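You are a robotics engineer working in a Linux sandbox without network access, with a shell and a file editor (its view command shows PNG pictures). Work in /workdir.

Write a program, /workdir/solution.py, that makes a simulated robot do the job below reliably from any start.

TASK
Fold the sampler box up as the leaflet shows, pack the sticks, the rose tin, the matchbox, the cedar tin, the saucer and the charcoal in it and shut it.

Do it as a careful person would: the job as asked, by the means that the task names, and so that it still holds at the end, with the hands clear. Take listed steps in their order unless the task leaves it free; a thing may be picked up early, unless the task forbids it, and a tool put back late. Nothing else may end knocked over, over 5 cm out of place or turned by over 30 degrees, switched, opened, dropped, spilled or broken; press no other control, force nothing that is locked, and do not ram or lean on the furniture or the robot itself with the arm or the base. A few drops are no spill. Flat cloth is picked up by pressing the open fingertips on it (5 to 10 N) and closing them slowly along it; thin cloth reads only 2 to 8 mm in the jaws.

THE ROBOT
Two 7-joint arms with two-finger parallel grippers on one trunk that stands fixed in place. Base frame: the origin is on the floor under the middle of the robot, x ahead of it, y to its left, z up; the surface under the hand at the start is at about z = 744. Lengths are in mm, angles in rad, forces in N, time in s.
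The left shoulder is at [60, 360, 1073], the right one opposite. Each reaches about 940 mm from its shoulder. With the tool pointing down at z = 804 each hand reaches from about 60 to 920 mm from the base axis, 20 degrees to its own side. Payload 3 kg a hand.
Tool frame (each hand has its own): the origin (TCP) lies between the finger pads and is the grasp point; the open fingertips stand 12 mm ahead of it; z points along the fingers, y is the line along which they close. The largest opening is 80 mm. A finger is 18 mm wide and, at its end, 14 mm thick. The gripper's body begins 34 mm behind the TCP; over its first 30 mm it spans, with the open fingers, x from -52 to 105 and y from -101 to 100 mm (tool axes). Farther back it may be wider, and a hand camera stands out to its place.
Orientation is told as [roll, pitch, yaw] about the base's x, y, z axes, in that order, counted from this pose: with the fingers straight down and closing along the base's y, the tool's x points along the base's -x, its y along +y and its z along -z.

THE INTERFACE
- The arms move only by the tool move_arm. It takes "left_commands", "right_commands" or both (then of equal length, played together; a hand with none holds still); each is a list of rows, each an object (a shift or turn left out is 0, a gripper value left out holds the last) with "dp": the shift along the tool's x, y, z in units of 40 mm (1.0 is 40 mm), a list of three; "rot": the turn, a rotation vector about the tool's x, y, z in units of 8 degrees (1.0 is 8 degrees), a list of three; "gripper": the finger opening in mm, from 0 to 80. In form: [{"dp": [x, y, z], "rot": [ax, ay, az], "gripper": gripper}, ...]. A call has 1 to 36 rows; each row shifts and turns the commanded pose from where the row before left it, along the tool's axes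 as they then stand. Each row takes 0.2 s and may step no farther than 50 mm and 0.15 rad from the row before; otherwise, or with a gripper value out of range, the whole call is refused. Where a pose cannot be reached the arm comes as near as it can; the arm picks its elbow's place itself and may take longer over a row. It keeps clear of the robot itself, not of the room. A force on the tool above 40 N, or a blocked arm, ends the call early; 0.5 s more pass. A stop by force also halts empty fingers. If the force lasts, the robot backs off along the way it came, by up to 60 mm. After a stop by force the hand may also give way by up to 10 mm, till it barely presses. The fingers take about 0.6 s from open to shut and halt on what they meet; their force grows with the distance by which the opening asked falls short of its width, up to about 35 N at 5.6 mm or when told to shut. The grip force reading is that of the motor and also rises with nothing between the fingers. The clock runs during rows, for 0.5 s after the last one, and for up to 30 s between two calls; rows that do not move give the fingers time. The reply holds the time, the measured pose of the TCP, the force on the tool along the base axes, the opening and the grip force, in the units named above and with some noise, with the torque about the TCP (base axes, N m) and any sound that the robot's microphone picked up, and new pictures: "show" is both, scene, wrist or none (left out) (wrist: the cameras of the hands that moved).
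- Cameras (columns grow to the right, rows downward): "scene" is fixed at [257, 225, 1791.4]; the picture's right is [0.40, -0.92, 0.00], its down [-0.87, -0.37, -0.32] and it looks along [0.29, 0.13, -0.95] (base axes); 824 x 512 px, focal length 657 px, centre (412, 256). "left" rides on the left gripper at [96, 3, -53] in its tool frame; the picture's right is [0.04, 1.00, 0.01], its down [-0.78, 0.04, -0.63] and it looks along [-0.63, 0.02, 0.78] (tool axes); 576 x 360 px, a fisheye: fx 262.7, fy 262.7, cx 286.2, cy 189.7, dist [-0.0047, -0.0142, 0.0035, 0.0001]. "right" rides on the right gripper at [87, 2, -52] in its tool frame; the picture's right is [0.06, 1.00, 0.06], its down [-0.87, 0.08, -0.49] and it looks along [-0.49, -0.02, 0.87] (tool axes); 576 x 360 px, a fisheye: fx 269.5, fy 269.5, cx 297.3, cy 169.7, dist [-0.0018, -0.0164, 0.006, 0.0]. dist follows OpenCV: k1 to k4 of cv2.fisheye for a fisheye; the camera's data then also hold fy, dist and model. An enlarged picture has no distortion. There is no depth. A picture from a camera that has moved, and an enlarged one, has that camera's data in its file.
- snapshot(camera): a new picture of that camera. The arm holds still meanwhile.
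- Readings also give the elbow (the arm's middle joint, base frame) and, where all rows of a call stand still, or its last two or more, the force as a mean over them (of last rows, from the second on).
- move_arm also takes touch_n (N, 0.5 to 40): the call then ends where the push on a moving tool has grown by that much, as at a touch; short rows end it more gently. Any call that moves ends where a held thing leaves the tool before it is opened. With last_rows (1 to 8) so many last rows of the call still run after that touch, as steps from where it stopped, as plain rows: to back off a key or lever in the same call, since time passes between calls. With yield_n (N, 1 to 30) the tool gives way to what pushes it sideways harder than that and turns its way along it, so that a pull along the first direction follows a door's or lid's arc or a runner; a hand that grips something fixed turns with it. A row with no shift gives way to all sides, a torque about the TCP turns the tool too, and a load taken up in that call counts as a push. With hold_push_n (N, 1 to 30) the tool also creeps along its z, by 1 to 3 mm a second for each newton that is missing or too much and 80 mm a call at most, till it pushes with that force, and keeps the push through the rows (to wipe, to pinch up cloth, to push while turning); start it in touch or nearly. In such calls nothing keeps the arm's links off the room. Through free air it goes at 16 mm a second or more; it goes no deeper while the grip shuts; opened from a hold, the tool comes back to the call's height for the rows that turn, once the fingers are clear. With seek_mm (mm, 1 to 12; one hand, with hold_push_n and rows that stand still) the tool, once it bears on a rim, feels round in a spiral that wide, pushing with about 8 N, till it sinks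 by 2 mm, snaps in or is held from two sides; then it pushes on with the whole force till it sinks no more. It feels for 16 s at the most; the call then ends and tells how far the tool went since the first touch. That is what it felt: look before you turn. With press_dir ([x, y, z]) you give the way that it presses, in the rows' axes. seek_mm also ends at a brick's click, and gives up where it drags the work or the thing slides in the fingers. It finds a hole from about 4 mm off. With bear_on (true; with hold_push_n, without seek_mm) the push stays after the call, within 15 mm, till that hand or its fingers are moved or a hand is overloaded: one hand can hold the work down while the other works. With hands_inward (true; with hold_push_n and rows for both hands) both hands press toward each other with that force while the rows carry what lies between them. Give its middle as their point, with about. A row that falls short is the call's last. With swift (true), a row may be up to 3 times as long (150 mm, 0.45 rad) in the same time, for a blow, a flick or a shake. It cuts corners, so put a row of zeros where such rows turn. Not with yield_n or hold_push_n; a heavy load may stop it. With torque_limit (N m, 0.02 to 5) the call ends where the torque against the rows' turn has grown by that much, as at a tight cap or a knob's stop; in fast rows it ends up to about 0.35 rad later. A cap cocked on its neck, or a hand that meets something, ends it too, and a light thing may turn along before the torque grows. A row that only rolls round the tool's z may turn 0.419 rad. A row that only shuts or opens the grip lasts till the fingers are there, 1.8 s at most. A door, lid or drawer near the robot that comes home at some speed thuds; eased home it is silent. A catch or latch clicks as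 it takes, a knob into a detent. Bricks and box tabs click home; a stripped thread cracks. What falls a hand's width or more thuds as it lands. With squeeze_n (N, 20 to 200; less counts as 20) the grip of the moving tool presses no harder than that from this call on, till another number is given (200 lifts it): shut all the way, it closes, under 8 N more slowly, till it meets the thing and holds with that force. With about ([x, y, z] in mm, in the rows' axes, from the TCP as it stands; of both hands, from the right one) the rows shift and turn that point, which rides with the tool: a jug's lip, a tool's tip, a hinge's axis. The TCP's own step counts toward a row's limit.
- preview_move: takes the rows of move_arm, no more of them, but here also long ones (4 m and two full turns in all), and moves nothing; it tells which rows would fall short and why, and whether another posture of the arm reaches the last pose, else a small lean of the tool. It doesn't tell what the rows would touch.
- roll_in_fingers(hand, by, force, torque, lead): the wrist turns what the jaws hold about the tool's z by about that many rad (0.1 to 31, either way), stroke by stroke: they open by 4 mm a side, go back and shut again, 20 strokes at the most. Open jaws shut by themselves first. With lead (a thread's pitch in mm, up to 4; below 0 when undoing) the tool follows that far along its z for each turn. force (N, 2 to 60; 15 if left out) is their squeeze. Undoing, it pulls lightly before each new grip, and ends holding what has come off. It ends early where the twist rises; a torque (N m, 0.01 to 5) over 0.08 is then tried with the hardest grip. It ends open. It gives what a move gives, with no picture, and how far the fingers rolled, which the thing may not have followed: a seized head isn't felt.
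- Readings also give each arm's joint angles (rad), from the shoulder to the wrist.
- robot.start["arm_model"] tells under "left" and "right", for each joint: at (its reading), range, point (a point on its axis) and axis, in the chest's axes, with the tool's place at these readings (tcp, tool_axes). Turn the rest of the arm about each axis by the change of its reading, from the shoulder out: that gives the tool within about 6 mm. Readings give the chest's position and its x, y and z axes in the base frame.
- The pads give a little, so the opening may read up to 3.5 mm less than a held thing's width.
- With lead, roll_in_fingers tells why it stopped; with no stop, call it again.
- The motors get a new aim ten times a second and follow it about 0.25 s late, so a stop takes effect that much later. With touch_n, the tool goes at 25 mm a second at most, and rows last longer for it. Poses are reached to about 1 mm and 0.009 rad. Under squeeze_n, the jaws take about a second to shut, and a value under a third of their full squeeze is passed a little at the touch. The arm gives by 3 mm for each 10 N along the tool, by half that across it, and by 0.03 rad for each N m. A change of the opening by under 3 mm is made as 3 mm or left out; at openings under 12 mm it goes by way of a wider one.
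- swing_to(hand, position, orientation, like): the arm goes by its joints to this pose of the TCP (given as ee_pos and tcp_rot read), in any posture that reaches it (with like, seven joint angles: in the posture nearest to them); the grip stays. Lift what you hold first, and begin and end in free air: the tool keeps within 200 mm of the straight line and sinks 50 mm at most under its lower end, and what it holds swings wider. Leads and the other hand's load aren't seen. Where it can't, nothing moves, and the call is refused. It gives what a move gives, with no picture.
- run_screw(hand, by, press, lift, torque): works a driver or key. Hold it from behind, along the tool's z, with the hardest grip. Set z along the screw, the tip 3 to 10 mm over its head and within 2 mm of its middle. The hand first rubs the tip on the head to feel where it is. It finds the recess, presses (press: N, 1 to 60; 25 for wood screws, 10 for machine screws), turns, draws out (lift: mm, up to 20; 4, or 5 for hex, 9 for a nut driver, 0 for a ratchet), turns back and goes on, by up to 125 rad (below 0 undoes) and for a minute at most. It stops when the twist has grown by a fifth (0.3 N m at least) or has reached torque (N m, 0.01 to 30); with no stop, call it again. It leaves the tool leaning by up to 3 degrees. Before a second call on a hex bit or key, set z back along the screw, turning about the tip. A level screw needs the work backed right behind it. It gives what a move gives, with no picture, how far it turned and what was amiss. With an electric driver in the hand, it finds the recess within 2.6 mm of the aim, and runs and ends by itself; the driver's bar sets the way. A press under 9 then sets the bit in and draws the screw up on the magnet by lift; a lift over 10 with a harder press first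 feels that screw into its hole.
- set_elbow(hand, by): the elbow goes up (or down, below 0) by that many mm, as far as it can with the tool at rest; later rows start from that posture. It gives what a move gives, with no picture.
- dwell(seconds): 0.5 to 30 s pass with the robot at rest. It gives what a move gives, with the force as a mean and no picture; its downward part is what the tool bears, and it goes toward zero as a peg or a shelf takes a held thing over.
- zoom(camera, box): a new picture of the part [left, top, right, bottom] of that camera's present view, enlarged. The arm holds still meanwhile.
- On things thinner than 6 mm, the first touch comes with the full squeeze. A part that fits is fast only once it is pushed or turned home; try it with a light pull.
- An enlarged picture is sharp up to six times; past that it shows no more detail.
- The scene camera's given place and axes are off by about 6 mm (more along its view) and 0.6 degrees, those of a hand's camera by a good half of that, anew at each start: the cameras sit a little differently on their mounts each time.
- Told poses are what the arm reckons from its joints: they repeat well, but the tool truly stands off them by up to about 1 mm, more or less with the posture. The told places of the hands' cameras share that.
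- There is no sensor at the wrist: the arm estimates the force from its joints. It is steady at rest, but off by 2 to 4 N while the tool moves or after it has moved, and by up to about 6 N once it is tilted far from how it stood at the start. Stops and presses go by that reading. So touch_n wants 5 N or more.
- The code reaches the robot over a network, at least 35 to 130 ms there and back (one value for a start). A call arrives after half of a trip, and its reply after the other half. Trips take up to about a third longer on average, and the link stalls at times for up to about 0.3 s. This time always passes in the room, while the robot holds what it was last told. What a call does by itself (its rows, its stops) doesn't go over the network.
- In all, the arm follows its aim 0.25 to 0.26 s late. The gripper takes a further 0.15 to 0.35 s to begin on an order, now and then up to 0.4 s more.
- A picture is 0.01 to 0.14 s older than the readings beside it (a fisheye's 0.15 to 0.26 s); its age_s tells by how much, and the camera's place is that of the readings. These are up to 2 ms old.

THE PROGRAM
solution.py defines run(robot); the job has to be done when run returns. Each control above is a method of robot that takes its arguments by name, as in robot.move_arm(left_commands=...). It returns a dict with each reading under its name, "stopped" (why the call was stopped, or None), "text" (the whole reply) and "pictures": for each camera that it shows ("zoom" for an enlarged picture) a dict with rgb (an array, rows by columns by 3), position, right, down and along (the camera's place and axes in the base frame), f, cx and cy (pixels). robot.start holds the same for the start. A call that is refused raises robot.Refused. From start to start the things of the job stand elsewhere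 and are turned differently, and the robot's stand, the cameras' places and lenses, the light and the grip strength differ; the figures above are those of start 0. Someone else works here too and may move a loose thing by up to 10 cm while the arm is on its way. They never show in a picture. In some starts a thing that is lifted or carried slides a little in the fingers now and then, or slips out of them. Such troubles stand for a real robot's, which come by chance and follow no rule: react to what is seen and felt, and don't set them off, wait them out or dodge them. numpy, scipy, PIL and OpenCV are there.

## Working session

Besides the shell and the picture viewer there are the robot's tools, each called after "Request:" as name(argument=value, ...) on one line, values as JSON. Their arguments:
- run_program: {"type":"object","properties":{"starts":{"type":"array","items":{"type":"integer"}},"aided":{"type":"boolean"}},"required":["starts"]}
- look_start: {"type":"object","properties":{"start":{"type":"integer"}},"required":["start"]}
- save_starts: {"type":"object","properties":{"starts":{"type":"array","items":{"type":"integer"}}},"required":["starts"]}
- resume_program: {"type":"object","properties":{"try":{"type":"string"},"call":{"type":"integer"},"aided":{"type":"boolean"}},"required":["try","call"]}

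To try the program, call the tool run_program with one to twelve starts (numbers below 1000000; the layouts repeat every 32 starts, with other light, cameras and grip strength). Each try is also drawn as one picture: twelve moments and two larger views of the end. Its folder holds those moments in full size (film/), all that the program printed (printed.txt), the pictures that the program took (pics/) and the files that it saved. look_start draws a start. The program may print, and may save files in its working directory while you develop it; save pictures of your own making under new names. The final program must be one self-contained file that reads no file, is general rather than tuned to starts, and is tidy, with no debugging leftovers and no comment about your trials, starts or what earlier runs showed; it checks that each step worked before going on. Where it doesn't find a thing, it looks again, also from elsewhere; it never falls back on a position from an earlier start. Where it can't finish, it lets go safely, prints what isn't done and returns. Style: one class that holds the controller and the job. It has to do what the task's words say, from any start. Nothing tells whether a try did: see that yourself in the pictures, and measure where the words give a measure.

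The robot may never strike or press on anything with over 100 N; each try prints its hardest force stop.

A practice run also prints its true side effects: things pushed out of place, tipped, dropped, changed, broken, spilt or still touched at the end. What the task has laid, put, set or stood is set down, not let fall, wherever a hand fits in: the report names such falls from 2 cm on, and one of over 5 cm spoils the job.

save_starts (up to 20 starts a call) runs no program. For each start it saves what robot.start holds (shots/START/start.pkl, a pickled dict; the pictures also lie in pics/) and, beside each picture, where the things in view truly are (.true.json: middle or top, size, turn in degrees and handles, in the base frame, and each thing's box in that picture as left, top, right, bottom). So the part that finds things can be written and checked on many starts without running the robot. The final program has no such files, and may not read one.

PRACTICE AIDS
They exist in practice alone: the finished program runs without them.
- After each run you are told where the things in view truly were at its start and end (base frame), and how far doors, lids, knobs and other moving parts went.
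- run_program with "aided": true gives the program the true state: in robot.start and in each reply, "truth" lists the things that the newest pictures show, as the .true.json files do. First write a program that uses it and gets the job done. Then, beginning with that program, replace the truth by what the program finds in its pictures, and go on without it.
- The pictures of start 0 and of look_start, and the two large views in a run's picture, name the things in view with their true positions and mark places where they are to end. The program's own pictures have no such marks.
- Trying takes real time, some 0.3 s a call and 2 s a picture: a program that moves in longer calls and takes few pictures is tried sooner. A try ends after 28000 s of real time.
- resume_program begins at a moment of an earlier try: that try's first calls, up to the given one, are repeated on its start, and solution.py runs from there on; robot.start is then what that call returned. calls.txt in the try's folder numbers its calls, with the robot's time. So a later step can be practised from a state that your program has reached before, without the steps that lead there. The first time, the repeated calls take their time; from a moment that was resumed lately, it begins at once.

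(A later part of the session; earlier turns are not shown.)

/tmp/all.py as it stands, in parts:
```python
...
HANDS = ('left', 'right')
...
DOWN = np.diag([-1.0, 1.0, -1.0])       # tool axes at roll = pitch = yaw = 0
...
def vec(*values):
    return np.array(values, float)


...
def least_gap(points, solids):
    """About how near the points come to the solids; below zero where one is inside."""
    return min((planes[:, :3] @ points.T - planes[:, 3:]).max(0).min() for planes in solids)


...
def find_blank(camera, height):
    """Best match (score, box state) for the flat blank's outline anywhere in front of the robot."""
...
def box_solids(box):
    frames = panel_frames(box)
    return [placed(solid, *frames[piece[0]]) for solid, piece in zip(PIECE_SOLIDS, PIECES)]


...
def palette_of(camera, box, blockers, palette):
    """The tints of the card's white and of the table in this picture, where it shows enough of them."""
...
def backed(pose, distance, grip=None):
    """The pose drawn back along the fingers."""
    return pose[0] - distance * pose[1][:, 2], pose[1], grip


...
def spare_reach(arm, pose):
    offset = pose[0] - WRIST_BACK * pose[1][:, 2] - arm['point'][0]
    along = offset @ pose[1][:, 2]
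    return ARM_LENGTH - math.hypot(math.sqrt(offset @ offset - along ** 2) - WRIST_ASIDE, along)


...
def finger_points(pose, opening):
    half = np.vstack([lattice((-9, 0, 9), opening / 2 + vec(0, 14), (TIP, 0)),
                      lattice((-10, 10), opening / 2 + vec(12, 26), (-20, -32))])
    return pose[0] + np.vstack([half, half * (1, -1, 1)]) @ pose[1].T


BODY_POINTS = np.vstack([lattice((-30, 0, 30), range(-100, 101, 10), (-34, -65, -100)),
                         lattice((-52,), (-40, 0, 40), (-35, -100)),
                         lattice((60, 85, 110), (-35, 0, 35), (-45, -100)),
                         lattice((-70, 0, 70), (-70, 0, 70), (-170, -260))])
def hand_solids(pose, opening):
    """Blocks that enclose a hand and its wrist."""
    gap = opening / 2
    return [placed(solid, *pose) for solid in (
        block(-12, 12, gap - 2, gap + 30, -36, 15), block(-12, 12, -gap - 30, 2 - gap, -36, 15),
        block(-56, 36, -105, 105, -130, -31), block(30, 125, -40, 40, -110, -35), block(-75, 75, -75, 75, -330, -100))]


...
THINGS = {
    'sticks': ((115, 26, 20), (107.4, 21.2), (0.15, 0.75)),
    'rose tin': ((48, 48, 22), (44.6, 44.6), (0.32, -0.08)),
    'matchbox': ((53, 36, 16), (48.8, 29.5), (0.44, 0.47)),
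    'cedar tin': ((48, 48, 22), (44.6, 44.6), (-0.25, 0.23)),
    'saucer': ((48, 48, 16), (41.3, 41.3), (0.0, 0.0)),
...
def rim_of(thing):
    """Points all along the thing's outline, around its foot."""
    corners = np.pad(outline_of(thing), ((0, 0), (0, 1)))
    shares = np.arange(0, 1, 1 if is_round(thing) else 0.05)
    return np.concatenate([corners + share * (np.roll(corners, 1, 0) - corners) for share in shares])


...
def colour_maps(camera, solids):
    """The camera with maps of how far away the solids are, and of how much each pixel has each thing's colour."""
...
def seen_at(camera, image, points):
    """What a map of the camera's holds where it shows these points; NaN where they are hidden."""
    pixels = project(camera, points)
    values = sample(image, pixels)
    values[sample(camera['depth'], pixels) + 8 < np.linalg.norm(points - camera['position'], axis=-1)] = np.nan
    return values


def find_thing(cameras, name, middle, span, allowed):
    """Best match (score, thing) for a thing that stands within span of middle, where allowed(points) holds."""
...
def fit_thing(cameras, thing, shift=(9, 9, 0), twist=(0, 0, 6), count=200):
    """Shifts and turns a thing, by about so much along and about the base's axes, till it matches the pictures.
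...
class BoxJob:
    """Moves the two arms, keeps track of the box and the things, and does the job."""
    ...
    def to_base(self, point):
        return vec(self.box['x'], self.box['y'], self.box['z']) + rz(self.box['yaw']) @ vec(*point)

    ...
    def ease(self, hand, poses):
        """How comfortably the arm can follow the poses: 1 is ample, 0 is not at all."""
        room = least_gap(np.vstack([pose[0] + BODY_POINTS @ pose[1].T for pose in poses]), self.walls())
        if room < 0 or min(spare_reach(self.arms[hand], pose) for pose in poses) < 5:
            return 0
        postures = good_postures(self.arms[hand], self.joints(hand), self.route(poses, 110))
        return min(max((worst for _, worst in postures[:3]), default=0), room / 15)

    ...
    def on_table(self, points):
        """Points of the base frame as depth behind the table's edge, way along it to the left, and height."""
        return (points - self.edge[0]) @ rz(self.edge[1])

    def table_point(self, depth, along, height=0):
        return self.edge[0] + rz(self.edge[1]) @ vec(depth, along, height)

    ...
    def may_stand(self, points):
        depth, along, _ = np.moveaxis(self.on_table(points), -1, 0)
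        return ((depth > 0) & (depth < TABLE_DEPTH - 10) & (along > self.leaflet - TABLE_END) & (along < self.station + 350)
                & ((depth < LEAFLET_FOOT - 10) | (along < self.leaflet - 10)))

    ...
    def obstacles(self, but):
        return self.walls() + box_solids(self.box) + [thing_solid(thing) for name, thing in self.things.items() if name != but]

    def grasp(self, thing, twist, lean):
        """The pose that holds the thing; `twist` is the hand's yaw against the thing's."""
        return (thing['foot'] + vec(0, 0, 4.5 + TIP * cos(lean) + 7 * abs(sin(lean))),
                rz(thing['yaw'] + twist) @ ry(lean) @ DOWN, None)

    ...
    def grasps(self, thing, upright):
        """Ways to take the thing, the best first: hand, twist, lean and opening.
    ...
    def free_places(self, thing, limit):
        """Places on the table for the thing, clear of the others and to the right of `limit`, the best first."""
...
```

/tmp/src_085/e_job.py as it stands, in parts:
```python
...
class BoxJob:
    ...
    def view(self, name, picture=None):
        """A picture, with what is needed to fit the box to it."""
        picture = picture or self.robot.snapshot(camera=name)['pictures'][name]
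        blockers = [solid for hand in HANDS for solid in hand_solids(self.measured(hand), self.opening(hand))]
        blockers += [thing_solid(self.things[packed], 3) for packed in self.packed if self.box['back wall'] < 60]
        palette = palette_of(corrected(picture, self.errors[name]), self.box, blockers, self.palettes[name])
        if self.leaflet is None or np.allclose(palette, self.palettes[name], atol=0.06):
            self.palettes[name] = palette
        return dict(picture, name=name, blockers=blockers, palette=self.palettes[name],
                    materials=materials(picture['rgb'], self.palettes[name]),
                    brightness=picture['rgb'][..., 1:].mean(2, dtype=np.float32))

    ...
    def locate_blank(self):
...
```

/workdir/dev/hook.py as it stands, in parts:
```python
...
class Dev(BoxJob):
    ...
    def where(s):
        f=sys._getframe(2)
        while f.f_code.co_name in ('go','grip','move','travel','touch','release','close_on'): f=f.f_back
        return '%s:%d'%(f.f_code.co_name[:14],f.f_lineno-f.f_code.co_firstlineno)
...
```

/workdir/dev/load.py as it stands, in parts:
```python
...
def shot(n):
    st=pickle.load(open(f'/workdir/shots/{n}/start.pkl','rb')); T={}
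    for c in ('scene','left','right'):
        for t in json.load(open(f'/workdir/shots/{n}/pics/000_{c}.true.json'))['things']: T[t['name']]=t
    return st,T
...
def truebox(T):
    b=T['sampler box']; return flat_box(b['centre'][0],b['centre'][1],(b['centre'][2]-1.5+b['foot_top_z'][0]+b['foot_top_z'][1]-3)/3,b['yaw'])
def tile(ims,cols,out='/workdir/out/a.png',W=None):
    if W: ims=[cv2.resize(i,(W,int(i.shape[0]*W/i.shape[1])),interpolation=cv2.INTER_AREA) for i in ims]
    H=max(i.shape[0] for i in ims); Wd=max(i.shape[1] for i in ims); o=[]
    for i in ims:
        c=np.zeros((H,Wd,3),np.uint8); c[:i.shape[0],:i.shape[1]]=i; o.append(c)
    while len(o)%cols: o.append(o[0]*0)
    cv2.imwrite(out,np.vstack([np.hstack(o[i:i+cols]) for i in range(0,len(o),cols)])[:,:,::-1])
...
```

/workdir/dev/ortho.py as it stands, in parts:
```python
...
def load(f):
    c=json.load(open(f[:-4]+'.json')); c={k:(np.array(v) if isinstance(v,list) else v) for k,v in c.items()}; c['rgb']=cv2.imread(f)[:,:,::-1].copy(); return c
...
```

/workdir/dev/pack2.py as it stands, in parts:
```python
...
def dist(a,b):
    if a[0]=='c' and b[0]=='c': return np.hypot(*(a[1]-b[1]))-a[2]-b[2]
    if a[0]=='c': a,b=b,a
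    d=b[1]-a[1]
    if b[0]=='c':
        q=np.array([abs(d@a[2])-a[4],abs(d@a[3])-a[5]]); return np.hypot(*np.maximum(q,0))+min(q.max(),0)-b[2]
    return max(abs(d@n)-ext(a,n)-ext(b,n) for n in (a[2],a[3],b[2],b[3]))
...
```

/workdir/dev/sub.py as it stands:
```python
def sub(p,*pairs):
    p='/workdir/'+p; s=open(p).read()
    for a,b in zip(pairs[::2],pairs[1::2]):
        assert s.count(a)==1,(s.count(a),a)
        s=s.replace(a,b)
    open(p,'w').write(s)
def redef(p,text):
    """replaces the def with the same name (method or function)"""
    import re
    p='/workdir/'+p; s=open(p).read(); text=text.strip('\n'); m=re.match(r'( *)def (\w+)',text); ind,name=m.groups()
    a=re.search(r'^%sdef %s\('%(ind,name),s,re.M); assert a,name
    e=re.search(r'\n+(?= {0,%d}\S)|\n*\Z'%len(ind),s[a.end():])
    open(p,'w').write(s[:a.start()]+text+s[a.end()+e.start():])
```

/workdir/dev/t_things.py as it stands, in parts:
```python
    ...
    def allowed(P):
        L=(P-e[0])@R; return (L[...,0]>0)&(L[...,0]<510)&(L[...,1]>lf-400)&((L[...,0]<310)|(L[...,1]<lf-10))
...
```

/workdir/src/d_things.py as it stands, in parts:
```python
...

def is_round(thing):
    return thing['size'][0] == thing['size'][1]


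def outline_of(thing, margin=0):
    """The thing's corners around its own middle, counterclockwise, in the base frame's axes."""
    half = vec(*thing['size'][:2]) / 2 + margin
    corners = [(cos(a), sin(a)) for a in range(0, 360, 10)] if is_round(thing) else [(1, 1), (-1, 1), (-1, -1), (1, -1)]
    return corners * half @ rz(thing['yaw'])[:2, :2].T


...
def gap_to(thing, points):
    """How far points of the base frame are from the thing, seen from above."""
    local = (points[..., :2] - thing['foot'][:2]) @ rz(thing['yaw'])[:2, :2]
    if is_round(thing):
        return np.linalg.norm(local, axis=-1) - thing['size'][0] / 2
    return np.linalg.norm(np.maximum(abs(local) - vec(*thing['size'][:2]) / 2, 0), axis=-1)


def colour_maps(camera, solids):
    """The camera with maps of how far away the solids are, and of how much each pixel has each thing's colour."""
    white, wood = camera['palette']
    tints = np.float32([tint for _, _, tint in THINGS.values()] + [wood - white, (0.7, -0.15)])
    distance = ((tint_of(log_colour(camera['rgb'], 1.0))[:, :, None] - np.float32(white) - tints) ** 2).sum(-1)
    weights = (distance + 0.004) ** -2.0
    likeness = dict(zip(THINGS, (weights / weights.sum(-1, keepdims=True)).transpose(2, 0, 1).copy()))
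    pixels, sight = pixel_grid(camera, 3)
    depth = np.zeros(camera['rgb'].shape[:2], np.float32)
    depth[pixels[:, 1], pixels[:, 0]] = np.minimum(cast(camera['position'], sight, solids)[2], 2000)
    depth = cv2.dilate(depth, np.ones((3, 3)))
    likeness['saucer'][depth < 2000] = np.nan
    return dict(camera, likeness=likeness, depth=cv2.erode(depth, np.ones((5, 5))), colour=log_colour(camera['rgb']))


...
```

Request:
save_starts(starts=[120,121,122,123,124,125,126,127,128,129,130,131,132,133,134,135,136,137,138,139])

```text
shots/120: start.pkl, pics/000_scene.true.json, pics/000_right.true.json, pics/000_left.true.json
shots/121: start.pkl, pics/000_scene.true.json, pics/000_right.true.json, pics/000_left.true.json
shots/122: start.pkl, pics/000_scene.true.json, pics/000_right.true.json, pics/000_left.true.json
shots/123: start.pkl, pics/000_scene.true.json, pics/000_right.true.json, pics/000_left.true.json
shots/124: start.pkl, pics/000_scene.true.json, pics/000_right.true.json, pics/000_left.true.json
shots/125: start.pkl, pics/000_scene.true.json, pics/000_right.true.json, pics/000_left.true.json
shots/126: start.pkl, pics/000_scene.true.json, pics/000_right.true.json, pics/000_left.true.json
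shots/127: start.pkl, pics/000_scene.true.json, pics/000_right.true.json, pics/000_left.true.json
shots/128: start.pkl, pics/000_scene.true.json, pics/000_right.true.json, pics/000_left.true.json
shots/129: start.pkl, pics/000_scene.true.json, pics/000_right.true.json, pics/000_left.true.json
shots/130: start.pkl, pics/000_scene.true.json, pics/000_right.true.json, pics/000_left.true.json
shots/131: start.pkl, pics/000_scene.true.json, pics/000_right.true.json, pics/000_left.true.json
shots/132: start.pkl, pics/000_scene.true.json, pics/000_right.true.json, pics/000_left.true.json
shots/133: start.pkl, pics/000_scene.true.json, pics/000_right.true.json, pics/000_left.true.json
shots/134: start.pkl, pics/000_scene.true.json, pics/000_right.true.json, pics/000_left.true.json
shots/135: start.pkl, pics/000_scene.true.json, pics/000_right.true.json, pics/000_left.true.json
shots/136: start.pkl, pics/000_scene.true.json, pics/000_right.true.json, pics/000_left.true.json
shots/137: start.pkl, pics/000_scene.true.json, pics/000_right.true.json, pics/000_left.true.json
shots/138: start.pkl, pics/000_scene.true.json, pics/000_right.true.json, pics/000_left.true.json
shots/139: start.pkl, pics/000_scene.true.json, pics/000_right.true.json, pics/000_left.true.json
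```

```bash
cd /workdir; cat > dev/t_th3.py <<'E'
from load import *
ED=pickle.load(open('/workdir/dev/edges.pkl','rb'))
def one(n):
    st,T=shot(n); P=st['pictures']; sc,b=max((find_blank(p,742) for p in P.values()),key=lambda f:f[0]); box=truebox(T)
    o='%d blank %.2f e%.0f'%(n,sc,math.hypot(b['x']-box['x'],b['y']-box['y'])); bad=sc<.4 or math.hypot(b['x']-box['x'],b['y']-box['y'])>20
    bl=[s for h in HANDS for s in hand_solids((vec(*st[h+'_ee_pos']),DOWN),80)]
    c=P['right']; pal=palette_of(c,box,bl,[vec(0,.03),vec(.12,.28)]); c=colour_maps(dict(c,palette=pal),bl+box_solids(box)); o+=' wood %s'%(pal[1]-pal[0]).round(2).tolist()
    j=BoxJob.__new__(BoxJob); j.edge=(ED[n%32][0]*(1,1,0)+(0,0,box['z']),ED[n%32][1]); j.leaflet=j.on_table(vec(*T['box leaflet']['centre']))[1]-210 if 'box leaflet' in T else -250; j.station=j.on_table(vec(box['x'],box['y'],0))[1]
    for k in THINGS:
        p=vec(*T[k]['centre']); vis=np.isfinite(seen_at(c,c['depth'],(p+rim_of(dict(size=THINGS[k][0],yaw=T[k]['yaw'])))[None])).mean()
        s,t=find_thing([c],k,j.table_point(260,-350),400,j.may_stand); cl,t=fit_thing([c],t,twist=(0,0,50),count=400); e=np.linalg.norm(t['foot'][:2]-p[:2])
        ok=s>.2 and cl>.43
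        if (ok and e>14) or (vis>.95 and (s<.33 or cl<.46)): o+=' | %s v%.1f s%.2f c%.2f e%.0f'%(k[:3],vis,s,cl,e); bad=True
    return o if bad or (pal[1]-pal[0])[1]>.44 or np.linalg.norm(pal[1]-pal[0])<.17 else ''
if __name__=='__main__':
    from multiprocessing import Pool
    for l in Pool(2).imap(one,sorted(int(f) for f in os.listdir('/workdir/shots'))):
        if l: print(l)
E
cd dev; time OMP_NUM_THREADS=1 python3 t_th3.py
```

```text
4 blank 0.66 e5 wood [0.23000000417232513, 0.33000001311302185] | sau v1.0 s0.96 c0.45 e1
6 blank 0.64 e27 wood [0.14000000059604645, 0.28999999165534973]
7 blank 0.65 e1 wood [0.03999999910593033, 0.3400000035762787] | sau v1.0 s0.97 c0.44 e1
11 blank 0.65 e3 wood [0.20999999344348907, 0.4699999988079071] | mat v1.0 s0.61 c0.42 e3
13 blank 0.62 e22 wood [0.09000000357627869, 0.2199999988079071]
19 blank 0.64 e6 wood [0.07000000029802322, 0.36000001430511475] | sau v1.0 s0.97 c0.45 e4
21 blank 0.62 e9 wood [0.11999999731779099, 0.3100000023841858] | ced v1.0 s0.78 c0.45 e1
27 blank 0.57 e30 wood [0.07000000029802322, 0.3499999940395355] | ced v1.0 s0.78 c0.46 e3
31 blank 0.40 e4 wood [0.11999999731779099, 0.30000001192092896]
43 blank 0.43 e22 wood [0.20999999344348907, 0.15000000596046448]
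104 blank 0.66 e7 wood [0.09000000357627869, 0.3700000047683716] | sau v1.0 s0.94 c0.44 e6
105 blank 0.63 e22 wood [0.15000000596046448, 0.3199999928474426]
107 blank 0.39 e7 wood [0.09000000357627869, 0.2800000011920929]
114 blank 0.46 e35 wood [0.05000000074505806, 0.5299999713897705]
115 blank 0.65 e37 wood [0.05000000074505806, 0.44999998807907104]
118 blank 0.68 e8 wood [0.10000000149011612, 0.4099999964237213] | sti v1.0 s0.31 c0.52 e2
120 blank 0.63 e21 wood [0.05000000074505806, 0.27000001072883606]
122 blank 0.62 e18 wood [0.20000000298023224, 0.1899999976158142] | sau v1.0 s0.95 c0.43 e4
123 blank 0.57 e22 wood [0.1599999964237213, 0.10999999940395355]
125 blank 0.65 e8 wood [0.1599999964237213, 0.2800000011920929] | sti v1.0 s0.12 c0.55 e7
128 blank 0.50 e22 wood [0.05000000074505806, 0.27000001072883606]
129 blank 0.63 e8 wood [0.10000000149011612, 0.36000001430511475] | ced v1.0 s0.26 c0.46 e10
132 blank 0.57 e8 wood [0.13, 0.2] | ros v1.0 s0.80 c0.40 e4 | mat v1.0 s0.70 c0.43 e1 | sau v1.0 s0.93 c0.45 e2
134 blank 0.64 e4 wood [0.18000000715255737, 0.17000000178813934] | sau v1.0 s0.94 c0.46 e1
138 blank 0.57 e25 wood [0.14000000059604645, 0.11999999731779099]
139 blank 0.56 e3 wood [0.07999999821186066, 0.1899999976158142] | sti v1.0 s0.66 c0.45 e3 | mat v1.0 s0.54 c0.46 e2 | sau v1.0 s0.83 c0.41 e8
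1003 blank 0.59 e11 wood [0.15000000596046448, 0.23999999463558197] | sti v1.0 s0.68 c0.43 e10 | mat v1.0 s0.82 c0.45 e11 | ced v1.0 s0.79 c0.46 e8
real	2m26.299s
user	4m46.662s
sys	0m0.718s
```

```bash
cd /workdir; dev/py <<'E'
from load import *
ims=[]
for n,k in ((125,'sticks'),(129,'cedar tin'),(118,'sticks')):
    st,T=shot(n); box=truebox(T); c=st['pictures']['right']; bl=[s for h in HANDS for s in hand_solids((vec(*st[h+'_ee_pos']),DOWN),80)]
    pal=palette_of(c,box,bl,[vec(0,.03),vec(.12,.28)]); c=colour_maps(dict(c,palette=pal),bl+box_solids(box))
    g=np.uint8(np.nan_to_num(c['likeness'][k],nan=.3)*255); ims+=[c['rgb'],np.dstack([g,g,np.where(c['depth']<100,128,g).astype(np.uint8)])]
tile(ims[::2]+ims[1::2],3)
E
```

```text
(no output)
```

View /workdir/out/a.png

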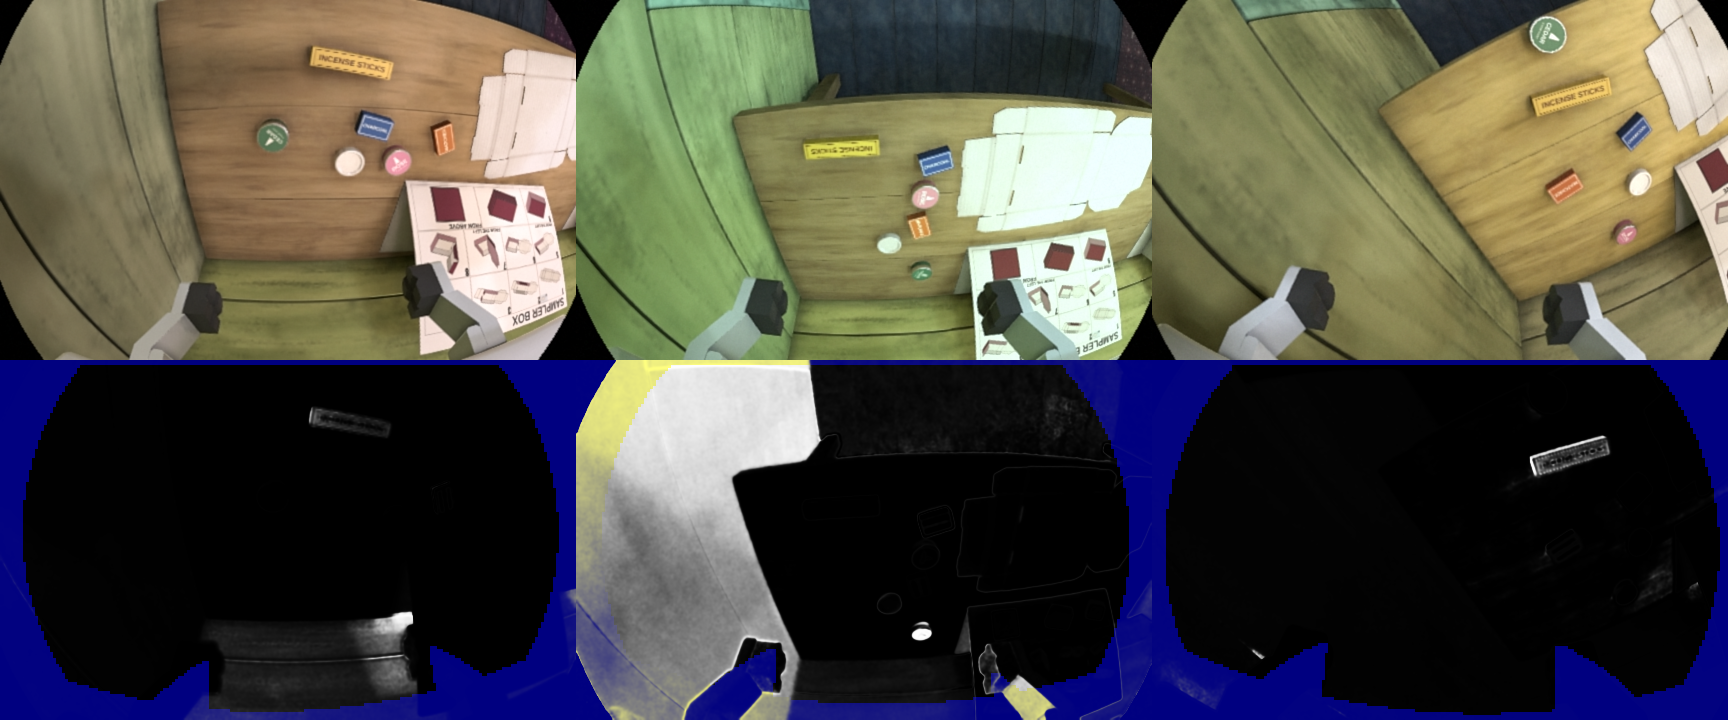

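```bash
cd /workdir; dev/py <<'E'
from sub import *
redef('src/d_things.py','''def find_thing(camera, name, middle, span, allowed):
    """Best match (score, thing) for a thing that lies flat within span of middle, where allowed(points) holds."""
    size, cell = THINGS[name][0], 2.0
    half = int(size[0] / 2 / cell) + 12
    steps = np.arange(-span - half * cell, span + half * cell + 1, cell)
    grid = middle + np.stack([*np.meshgrid(steps, steps), np.full((len(steps),) * 2, size[2] / 2)], -1)
    like = np.nan_to_num(seen_at(camera, camera['likeness'][name], grid), nan=0.15)
    feet = grid[half:-half, half:-half] - vec(0, 0, size[2] / 2)
    things = [dict(name=name, size=size, yaw=yaw) for yaw in range(0, 1 if size[0] == size[1] else 180, 5)]

    def pattern(thing):
        shapes = np.zeros((3, 2 * half + 1, 2 * half + 1), np.float32)
        for shape, margin in zip(shapes, (0, 7, 17)):
            cv2.fillPoly(shape, [np.int32(16 * (outline_of(thing, margin) / cell + half))], 1.0, shift=4)
        ring = shapes[2] - shapes[1]
        return shapes[0] / shapes[0].sum() - 1.5 * ring / ring.sum()

    scores = np.array([cv2.matchTemplate(like, pattern(thing), cv2.TM_CCORR) for thing in things]) * allowed(feet)
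    best = (0.0, None)
    for _ in range(3):
        if best[0] < SURE and scores.max() > 0.05:
            k, row, column = np.unravel_index(scores.argmax(), scores.shape)
            clarity, thing = fit_thing([camera], dict(things[k], foot=feet[row, column]), twist=(0, 0, 50), count=400)
            best = max(best, (clarity + scores.max() / 3, thing), key=lambda entry: entry[0])
            scores[:, gap_to(thing, feet) < 20] = 0
    return best
''')
sub('src/d_things.py',"""    distance = ((tint_of""","""    tints[0, 1] = tints[-2, 1] + 0.24       # the sticks are told from the table by being yellower
    distance = ((tint_of""","""

def is_round""","""SURE, LIKELY = 0.64, 0.53               # scores of a match


def is_round""")
sub('src/e_job.py',"np.allclose(palette, self.palettes[name], atol=0.06):","np.allclose(palette, self.palettes[name], atol=0.35 * math.dist(*self.palettes[name])):")
sub('dev/t_th3.py',"s,t=find_thing([c],k,j.table_point(260,-350),400,j.may_stand); cl,t=fit_thing([c],t,twist=(0,0,50),count=400); e=np.linalg.norm(t['foot'][:2]-p[:2])",
"s,t=find_thing(c,k,j.table_point(260,-350),400,j.may_stand); e=np.linalg.norm(t['foot'][:2]-p[:2]) if t else 999; s2=find_thing(c,k,j.table_point(260,-350),400,lambda q:j.may_stand(q)&(np.linalg.norm(q-p,axis=-1)>90))[0]",
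"        ok=s>.2 and cl>.43\n","",
"if (ok and e>14) or (vis>.95 and (s<.33 or cl<.46)): o+=' | %s v%.1f s%.2f c%.2f e%.0f'%(k[:3],vis,s,cl,e); bad=True","if (s>.5 and e>14) or (vis>.95 and s<.62) or s2>.5: o+=' | %s v%.1f s%.2f false%.2f e%.0f'%(k[:3],vis,s,s2,e); bad=True",
"(pal[1]-pal[0]).round(2).tolist()","(100*(pal[1]-pal[0])).round()",
"""P=st['pictures']; sc,b=max((find_blank(p,742) for p in P.values()),key=lambda f:f[0]); box=truebox(T)
    o='%d blank %.2f e%.0f'%(n,sc,math.hypot(b['x']-box['x'],b['y']-box['y'])); bad=sc<.4 or math.hypot(b['x']-box['x'],b['y']-box['y'])>20""",
"""P=st['pictures']; box=truebox(T); j=BoxJob(type('R',(),dict(start=st))); j.locate_blank(); b=j.box
    o='%d blank e%.0f y%.0f'%(n,math.hypot(b['x']-box['x'],b['y']-box['y']),b['yaw']-box['yaw']); bad=math.hypot(b['x']-box['x'],b['y']-box['y'])>14""")
E
cd dev; time OMP_NUM_THREADS=1 python3 t_th3.py
```

```text
0 blank e7 y0 wood [15. 22.] | sti v1.0 s0.77 false0.51 e1 | sau v1.0 s0.82 false0.52 e4
1 blank e4 y-0 wood [16. 14.] | sti v1.0 s0.69 false0.52 e2 | mat v1.0 s0.78 false0.52 e5 | sau v1.0 s0.78 false0.52 e4
2 blank e4 y0 wood [ 7. 37.] | sau v1.0 s0.88 false0.64 e1
3 blank e6 y0 wood [ 3. 29.] | sau v0.2 s0.56 false0.54 e61
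4 blank e6 y0 wood [23. 33.] | sau v1.0 s0.78 false0.58 e1
5 blank e11 y-0 wood [16. 15.] | sti v1.0 s0.76 false0.53 e5 | mat v1.0 s0.86 false0.58 e8 | sau v1.0 s0.79 false0.57 e3
6 blank e1 y-0 wood [14. 29.] | sau v1.0 s0.80 false0.61 e5
7 blank e4 y-0 wood [ 4. 34.] | sau v1.0 s0.77 false0.54 e0
8 blank e6 y1 wood [ 9. 21.] | sau v1.0 s0.80 false0.61 e3 | cha v1.0 s0.92 false0.56 e2
9 blank e3 y-0 wood [18. 36.] | sau v1.0 s0.80 false0.58 e5
10 blank e3 y1 wood [ 2. 30.] | sau v1.0 s0.87 false0.55 e8
11 blank e2 y0 wood [21. 47.] | sti v0.8 s0.61 false0.35 e21 | sau v1.0 s0.72 false0.58 e7
12 blank e1 y0 wood [22. 17.] | mat v1.0 s0.74 false0.58 e3 | sau v1.0 s0.83 false0.57 e4
13 blank e1 y0 wood [ 9. 22.] | sau v1.0 s0.80 false0.56 e2
14 blank e2 y-1 wood [18. 20.] | sau v1.0 s0.80 false0.55 e3
15 blank e3 y-0 wood [13. 15.] | mat v1.0 s0.74 false0.54 e12 | sau v1.0 s0.80 false0.57 e5
16 blank e3 y0 wood [21. 21.] | sti v1.0 s0.75 false0.56 e6 | mat v1.0 s0.80 false0.55 e9 | sau v1.0 s0.81 false0.58 e9
17 blank e9 y-0 wood [14. 30.] | sti v1.0 s0.77 false0.51 e5 | sau v1.0 s0.83 false0.60 e5
18 blank e4 y-0 wood [11. 24.] | mat v1.0 s0.79 false0.51 e3 | sau v1.0 s0.80 false0.53 e3
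19 blank e6 y-0 wood [ 7. 36.] | sau v1.0 s0.78 false0.59 e4
20 blank e2 y0 wood [14. 36.] | sau v1.0 s0.82 false0.60 e5
21 blank e7 y0 wood [12. 31.] | sau v1.0 s0.78 false0.56 e1
22 blank e6 y1 wood [11. 15.] | sau v1.0 s0.75 false0.63 e10
23 blank e3 y1 wood [16. 11.] | sti v1.0 s0.67 false0.52 e4 | mat v1.0 s0.88 false0.56 e7 | sau v1.0 s0.78 false0.53 e10
24 blank e5 y-0 wood [19. 20.] | sti v1.0 s0.79 false0.51 e4 | sau v1.0 s0.84 false0.57 e5
25 blank e3 y-1 wood [ 7. 33.] | sau v1.0 s0.79 false0.57 e5
26 blank e4 y0 wood [13. 19.] | mat v1.0 s0.74 false0.56 e5
27 blank e4 y-1 wood [ 7. 35.] | sau v1.0 s0.83 false0.55 e2
28 blank e3 y-0 wood [ 7. 23.] | sau v1.0 s0.76 false0.67 e3
29 blank e3 y0 wood [14. 24.] | sau v1.0 s0.79 false0.53 e2
30 blank e2 y-0 wood [13. 26.] | sau v1.0 s0.89 false0.61 e2
31 blank e5 y-0 wood [12. 30.] | sau v1.0 s0.82 false0.57 e3
32 blank e2 y-0 wood [11. 23.] | sau v1.0 s0.81 false0.56 e1
43 blank e3 y-0 wood [21. 15.] | sti v0.6 s0.66 false0.51 e10 | mat v1.0 s0.83 false0.52 e11 | sau v1.0 s0.78 false0.62 e8
69 blank e10 y-0 wood [15. 26.] | mat v1.0 s0.79 false0.58 e9 | sau v1.0 s0.83 false0.56 e7
100 blank e2 y0 wood [10. 20.] | sau v1.0 s0.82 false0.56 e4
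101 blank e3 y-0 wood [16.  9.] | mat v1.0 s0.86 false0.59 e3 | sau v1.0 s0.84 false0.60 e2
102 blank e4 y0 wood [22. 20.] | ros v1.0 s0.76 false0.55 e4 | sau v1.0 s0.79 false0.55 e4 | cha v1.0 s0.85 false0.53 e3
103 blank e1 y-0 wood [15. 14.] | mat v1.0 s0.80 false0.54 e3 | sau v1.0 s0.82 false0.58 e5
104 blank e3 y0 wood [ 9. 37.] | sau v1.0 s0.76 false0.59 e6
105 blank e4 y-1 wood [15. 32.] | sti v1.0 s0.91 false0.51 e6 | sau v1.0 s0.84 false0.58 e2
106 blank e3 y-1 wood [ 5. 27.] | sti v1.0 s0.85 false0.50 e7 | sau v1.0 s0.89 false0.54 e5
107 blank e1 y0 wood [ 9. 28.] | sau v1.0 s0.76 false0.60 e2
108 blank e6 y0 wood [ 8. 21.] | mat v1.0 s0.71 false0.55 e3 | sau v1.0 s0.80 false0.60 e4
109 blank e5 y0 wood [17. 19.] | sti v1.0 s0.86 false0.53 e2 | sau v1.0 s0.84 false0.55 e4 | cha v1.0 s0.94 false0.56 e4
110 blank e7 y0 wood [23. 27.] | sau v1.0 s0.83 false0.59 e3
111 blank e6 y-0 wood [ 9. 20.] | sau v1.0 s0.80 false0.57 e2
112 blank e5 y0 wood [ 6. 30.] | sti v1.0 s0.84 false0.57 e9 | mat v0.6 s0.73 false0.55 e12 | sau v1.0 s0.83 false0.68 e9 | cha v1.0 s0.95 false0.56 e7
113 blank e2 y-2 wood [15. 12.] | mat v1.0 s0.84 false0.51 e9 | sau v1.0 s0.82 false0.66 e3
114 blank e4 y-0 wood [ 5. 53.] | sau v1.0 s0.83 false0.57 e8
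115 blank e3 y-1 wood [ 5. 45.] | sau v1.0 s0.82 false0.56 e1
116 blank e3 y0 wood [17. 17.] | sti v1.0 s0.81 false0.53 e0 | sau v1.0 s0.80 false0.67 e4 | cha v1.0 s0.90 false0.59 e3
117 blank e5 y0 wood [23. 25.] | sau v1.0 s0.78 false0.59 e1
118 blank e3 y-0 wood [10. 41.] | sau v1.0 s0.81 false0.66 e3
119 blank e2 y1 wood [13. 20.] | sau v1.0 s0.82 false0.55 e3
120 blank e4 y0 wood [ 5. 27.] | mat v1.0 s0.82 false0.59 e7 | sau v1.0 s0.82 false0.54 e4
121 blank e2 y-0 wood [10. 16.] | sti v0.5 s0.64 false0.53 e3 | sau v1.0 s0.79 false0.56 e1
122 blank e2 y-0 wood [20. 19.] | sau v1.0 s0.75 false0.55 e4
123 blank e1 y-0 wood [16. 11.] | mat v1.0 s0.86 false0.53 e2 | sau v1.0 s0.88 false0.58 e4
124 blank e3 y-0 wood [11. 33.] | sau v1.0 s0.79 false0.64 e9
125 blank e8 y0 wood [16. 28.] | sau v1.0 s0.84 false0.55 e6 | cha v1.0 s0.90 false0.55 e7
126 blank e4 y0 wood [13. 23.] | sau v1.0 s0.86 false0.63 e5
127 blank e3 y-0 wood [14. 19.] | sau v1.0 s0.82 false0.56 e7
128 blank e4 y0 wood [ 5. 27.] | sti v1.0 s0.81 false0.52 e2 | sau v1.0 s0.81 false0.54 e2
129 blank e4 y-0 wood [10. 36.] | ced v1.0 s0.55 false0.30 e9 | sau v1.0 s0.80 false0.57 e7
130 blank e3 y0 wood [ 7. 30.] | sau v1.0 s0.87 false0.67 e5 | cha v1.0 s0.87 false0.55 e2
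131 blank e0 y-0 wood [ 8. 23.] | mat v1.0 s0.88 false0.53 e8 | sau v0.0 s0.55 false0.55 e274
132 blank e2 y1 wood [13. 20.] | mat v1.0 s0.66 false0.59 e0 | sau v1.0 s0.76 false0.52 e1
133 blank e5 y-0 wood [20. 15.] | mat v1.0 s0.77 false0.52 e9 | sau v1.0 s0.79 false0.57 e8
134 blank e5 y0 wood [18. 17.] | sau v1.0 s0.78 false0.58 e1
135 blank e4 y-0 wood [18. 15.] | sau v1.0 s0.79 false0.56 e2
136 blank e6 y1 wood [23. 29.] | sau v0.3 s0.54 false0.54 e127
137 blank e2 y-0 wood [10. 31.] | sau v1.0 s0.83 false0.57 e5 | cha v1.0 s0.95 false0.51 e7
138 blank e5 y-0 wood [14. 12.] | sau v0.2 s0.54 false0.54 e328
139 blank e2 y0 wood [ 8. 19.] | ros v1.0 s0.61 false0.00 e5 | mat v1.0 s0.62 false0.41 e2 | sau v1.0 s0.69 false0.56 e8
1003 blank e5 y0 wood [15. 24.] | sti v1.0 s0.62 false0.38 e11 | sau v1.0 s0.73 false0.55 e13
real	4m11.059s
user	8m8.942s
sys	0m4.611s
```

```bash
cd /workdir; dev/py <<'E'
from load import *
S=pickle.load(open('/workdir/runs/082_start11/states.pkl','rb')); j=BoxJob.__new__(BoxJob); j.__dict__.update(pickle.loads(S[376])['job']); j.reading=shot(11)[0]
print({k:(j.on_table(t['foot'])-(0,j.leaflet,0)).round().tolist() for k,t in j.things.items()},j.on_table(j.to_base((0,0,0)))-(0,j.leaflet,0))
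t=j.things['rose tin']; G=j.grasps(t,False); print(len(G),G[:12]); P=j.free_places(t,j.station-170); print(len(P))
ob=j.obstacles('rose tin')
for tw in range(0,360,15):
    leans=[l for l in sorted(range(-44,45,4),key=abs) if 12<spare_reach(j.arms['right'],j.grasp(t,tw,l))]
    if leans:
        g=j.grasp(t,tw,leans[0]); body=g[0]+BODY_POINTS@g[1].T
        print(tw,leans[:3],'fing %.0f body %.0f'%(least_gap(finger_points(g,56),ob),least_gap(body,ob)),np.argmin([least_gap(body,[o]) for o in ob]),'low %.0f'%(body[:,2].min()-j.box['z']),'ease %.2f'%j.ease('right',[backed(g,90),g]))
E
```

```text
{'rose tin': [449.0, -96.0, 0.0], 'charcoal': [217.0, -244.0, 0.0], 'matchbox': [347.0, -114.0, 0.0], 'saucer': [412.0, -205.0, 0.0], 'cedar tin': [112.0, -106.0, 0.0], 'sticks': [94.0, 223.0, 3.0]} [ 95.8 161.8   0. ]
2 [('right', 210, 44, np.float64(72.0)), ('right', 210, 44, np.float64(56.00000000000001))]
463
0 [-40, -44] fing 32 body -13 2 low -18 ease 0.00
15 [-40, -44] fing 30 body -8 2 low -18 ease 0.00
30 [-44] fing 30 body -4 23 low -26 ease 0.14
165 [44] fing 29 body -33 2 low 7 ease 0.00
180 [40, 44] fing 32 body -13 2 low 12 ease 0.00
195 [40, 44] fing 30 body -8 2 low 12 ease 0.00
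210 [44] fing 30 body 2 2 low 7 ease 0.14
345 [-44] fing 29 body -33 2 low -26 ease 0.00
```

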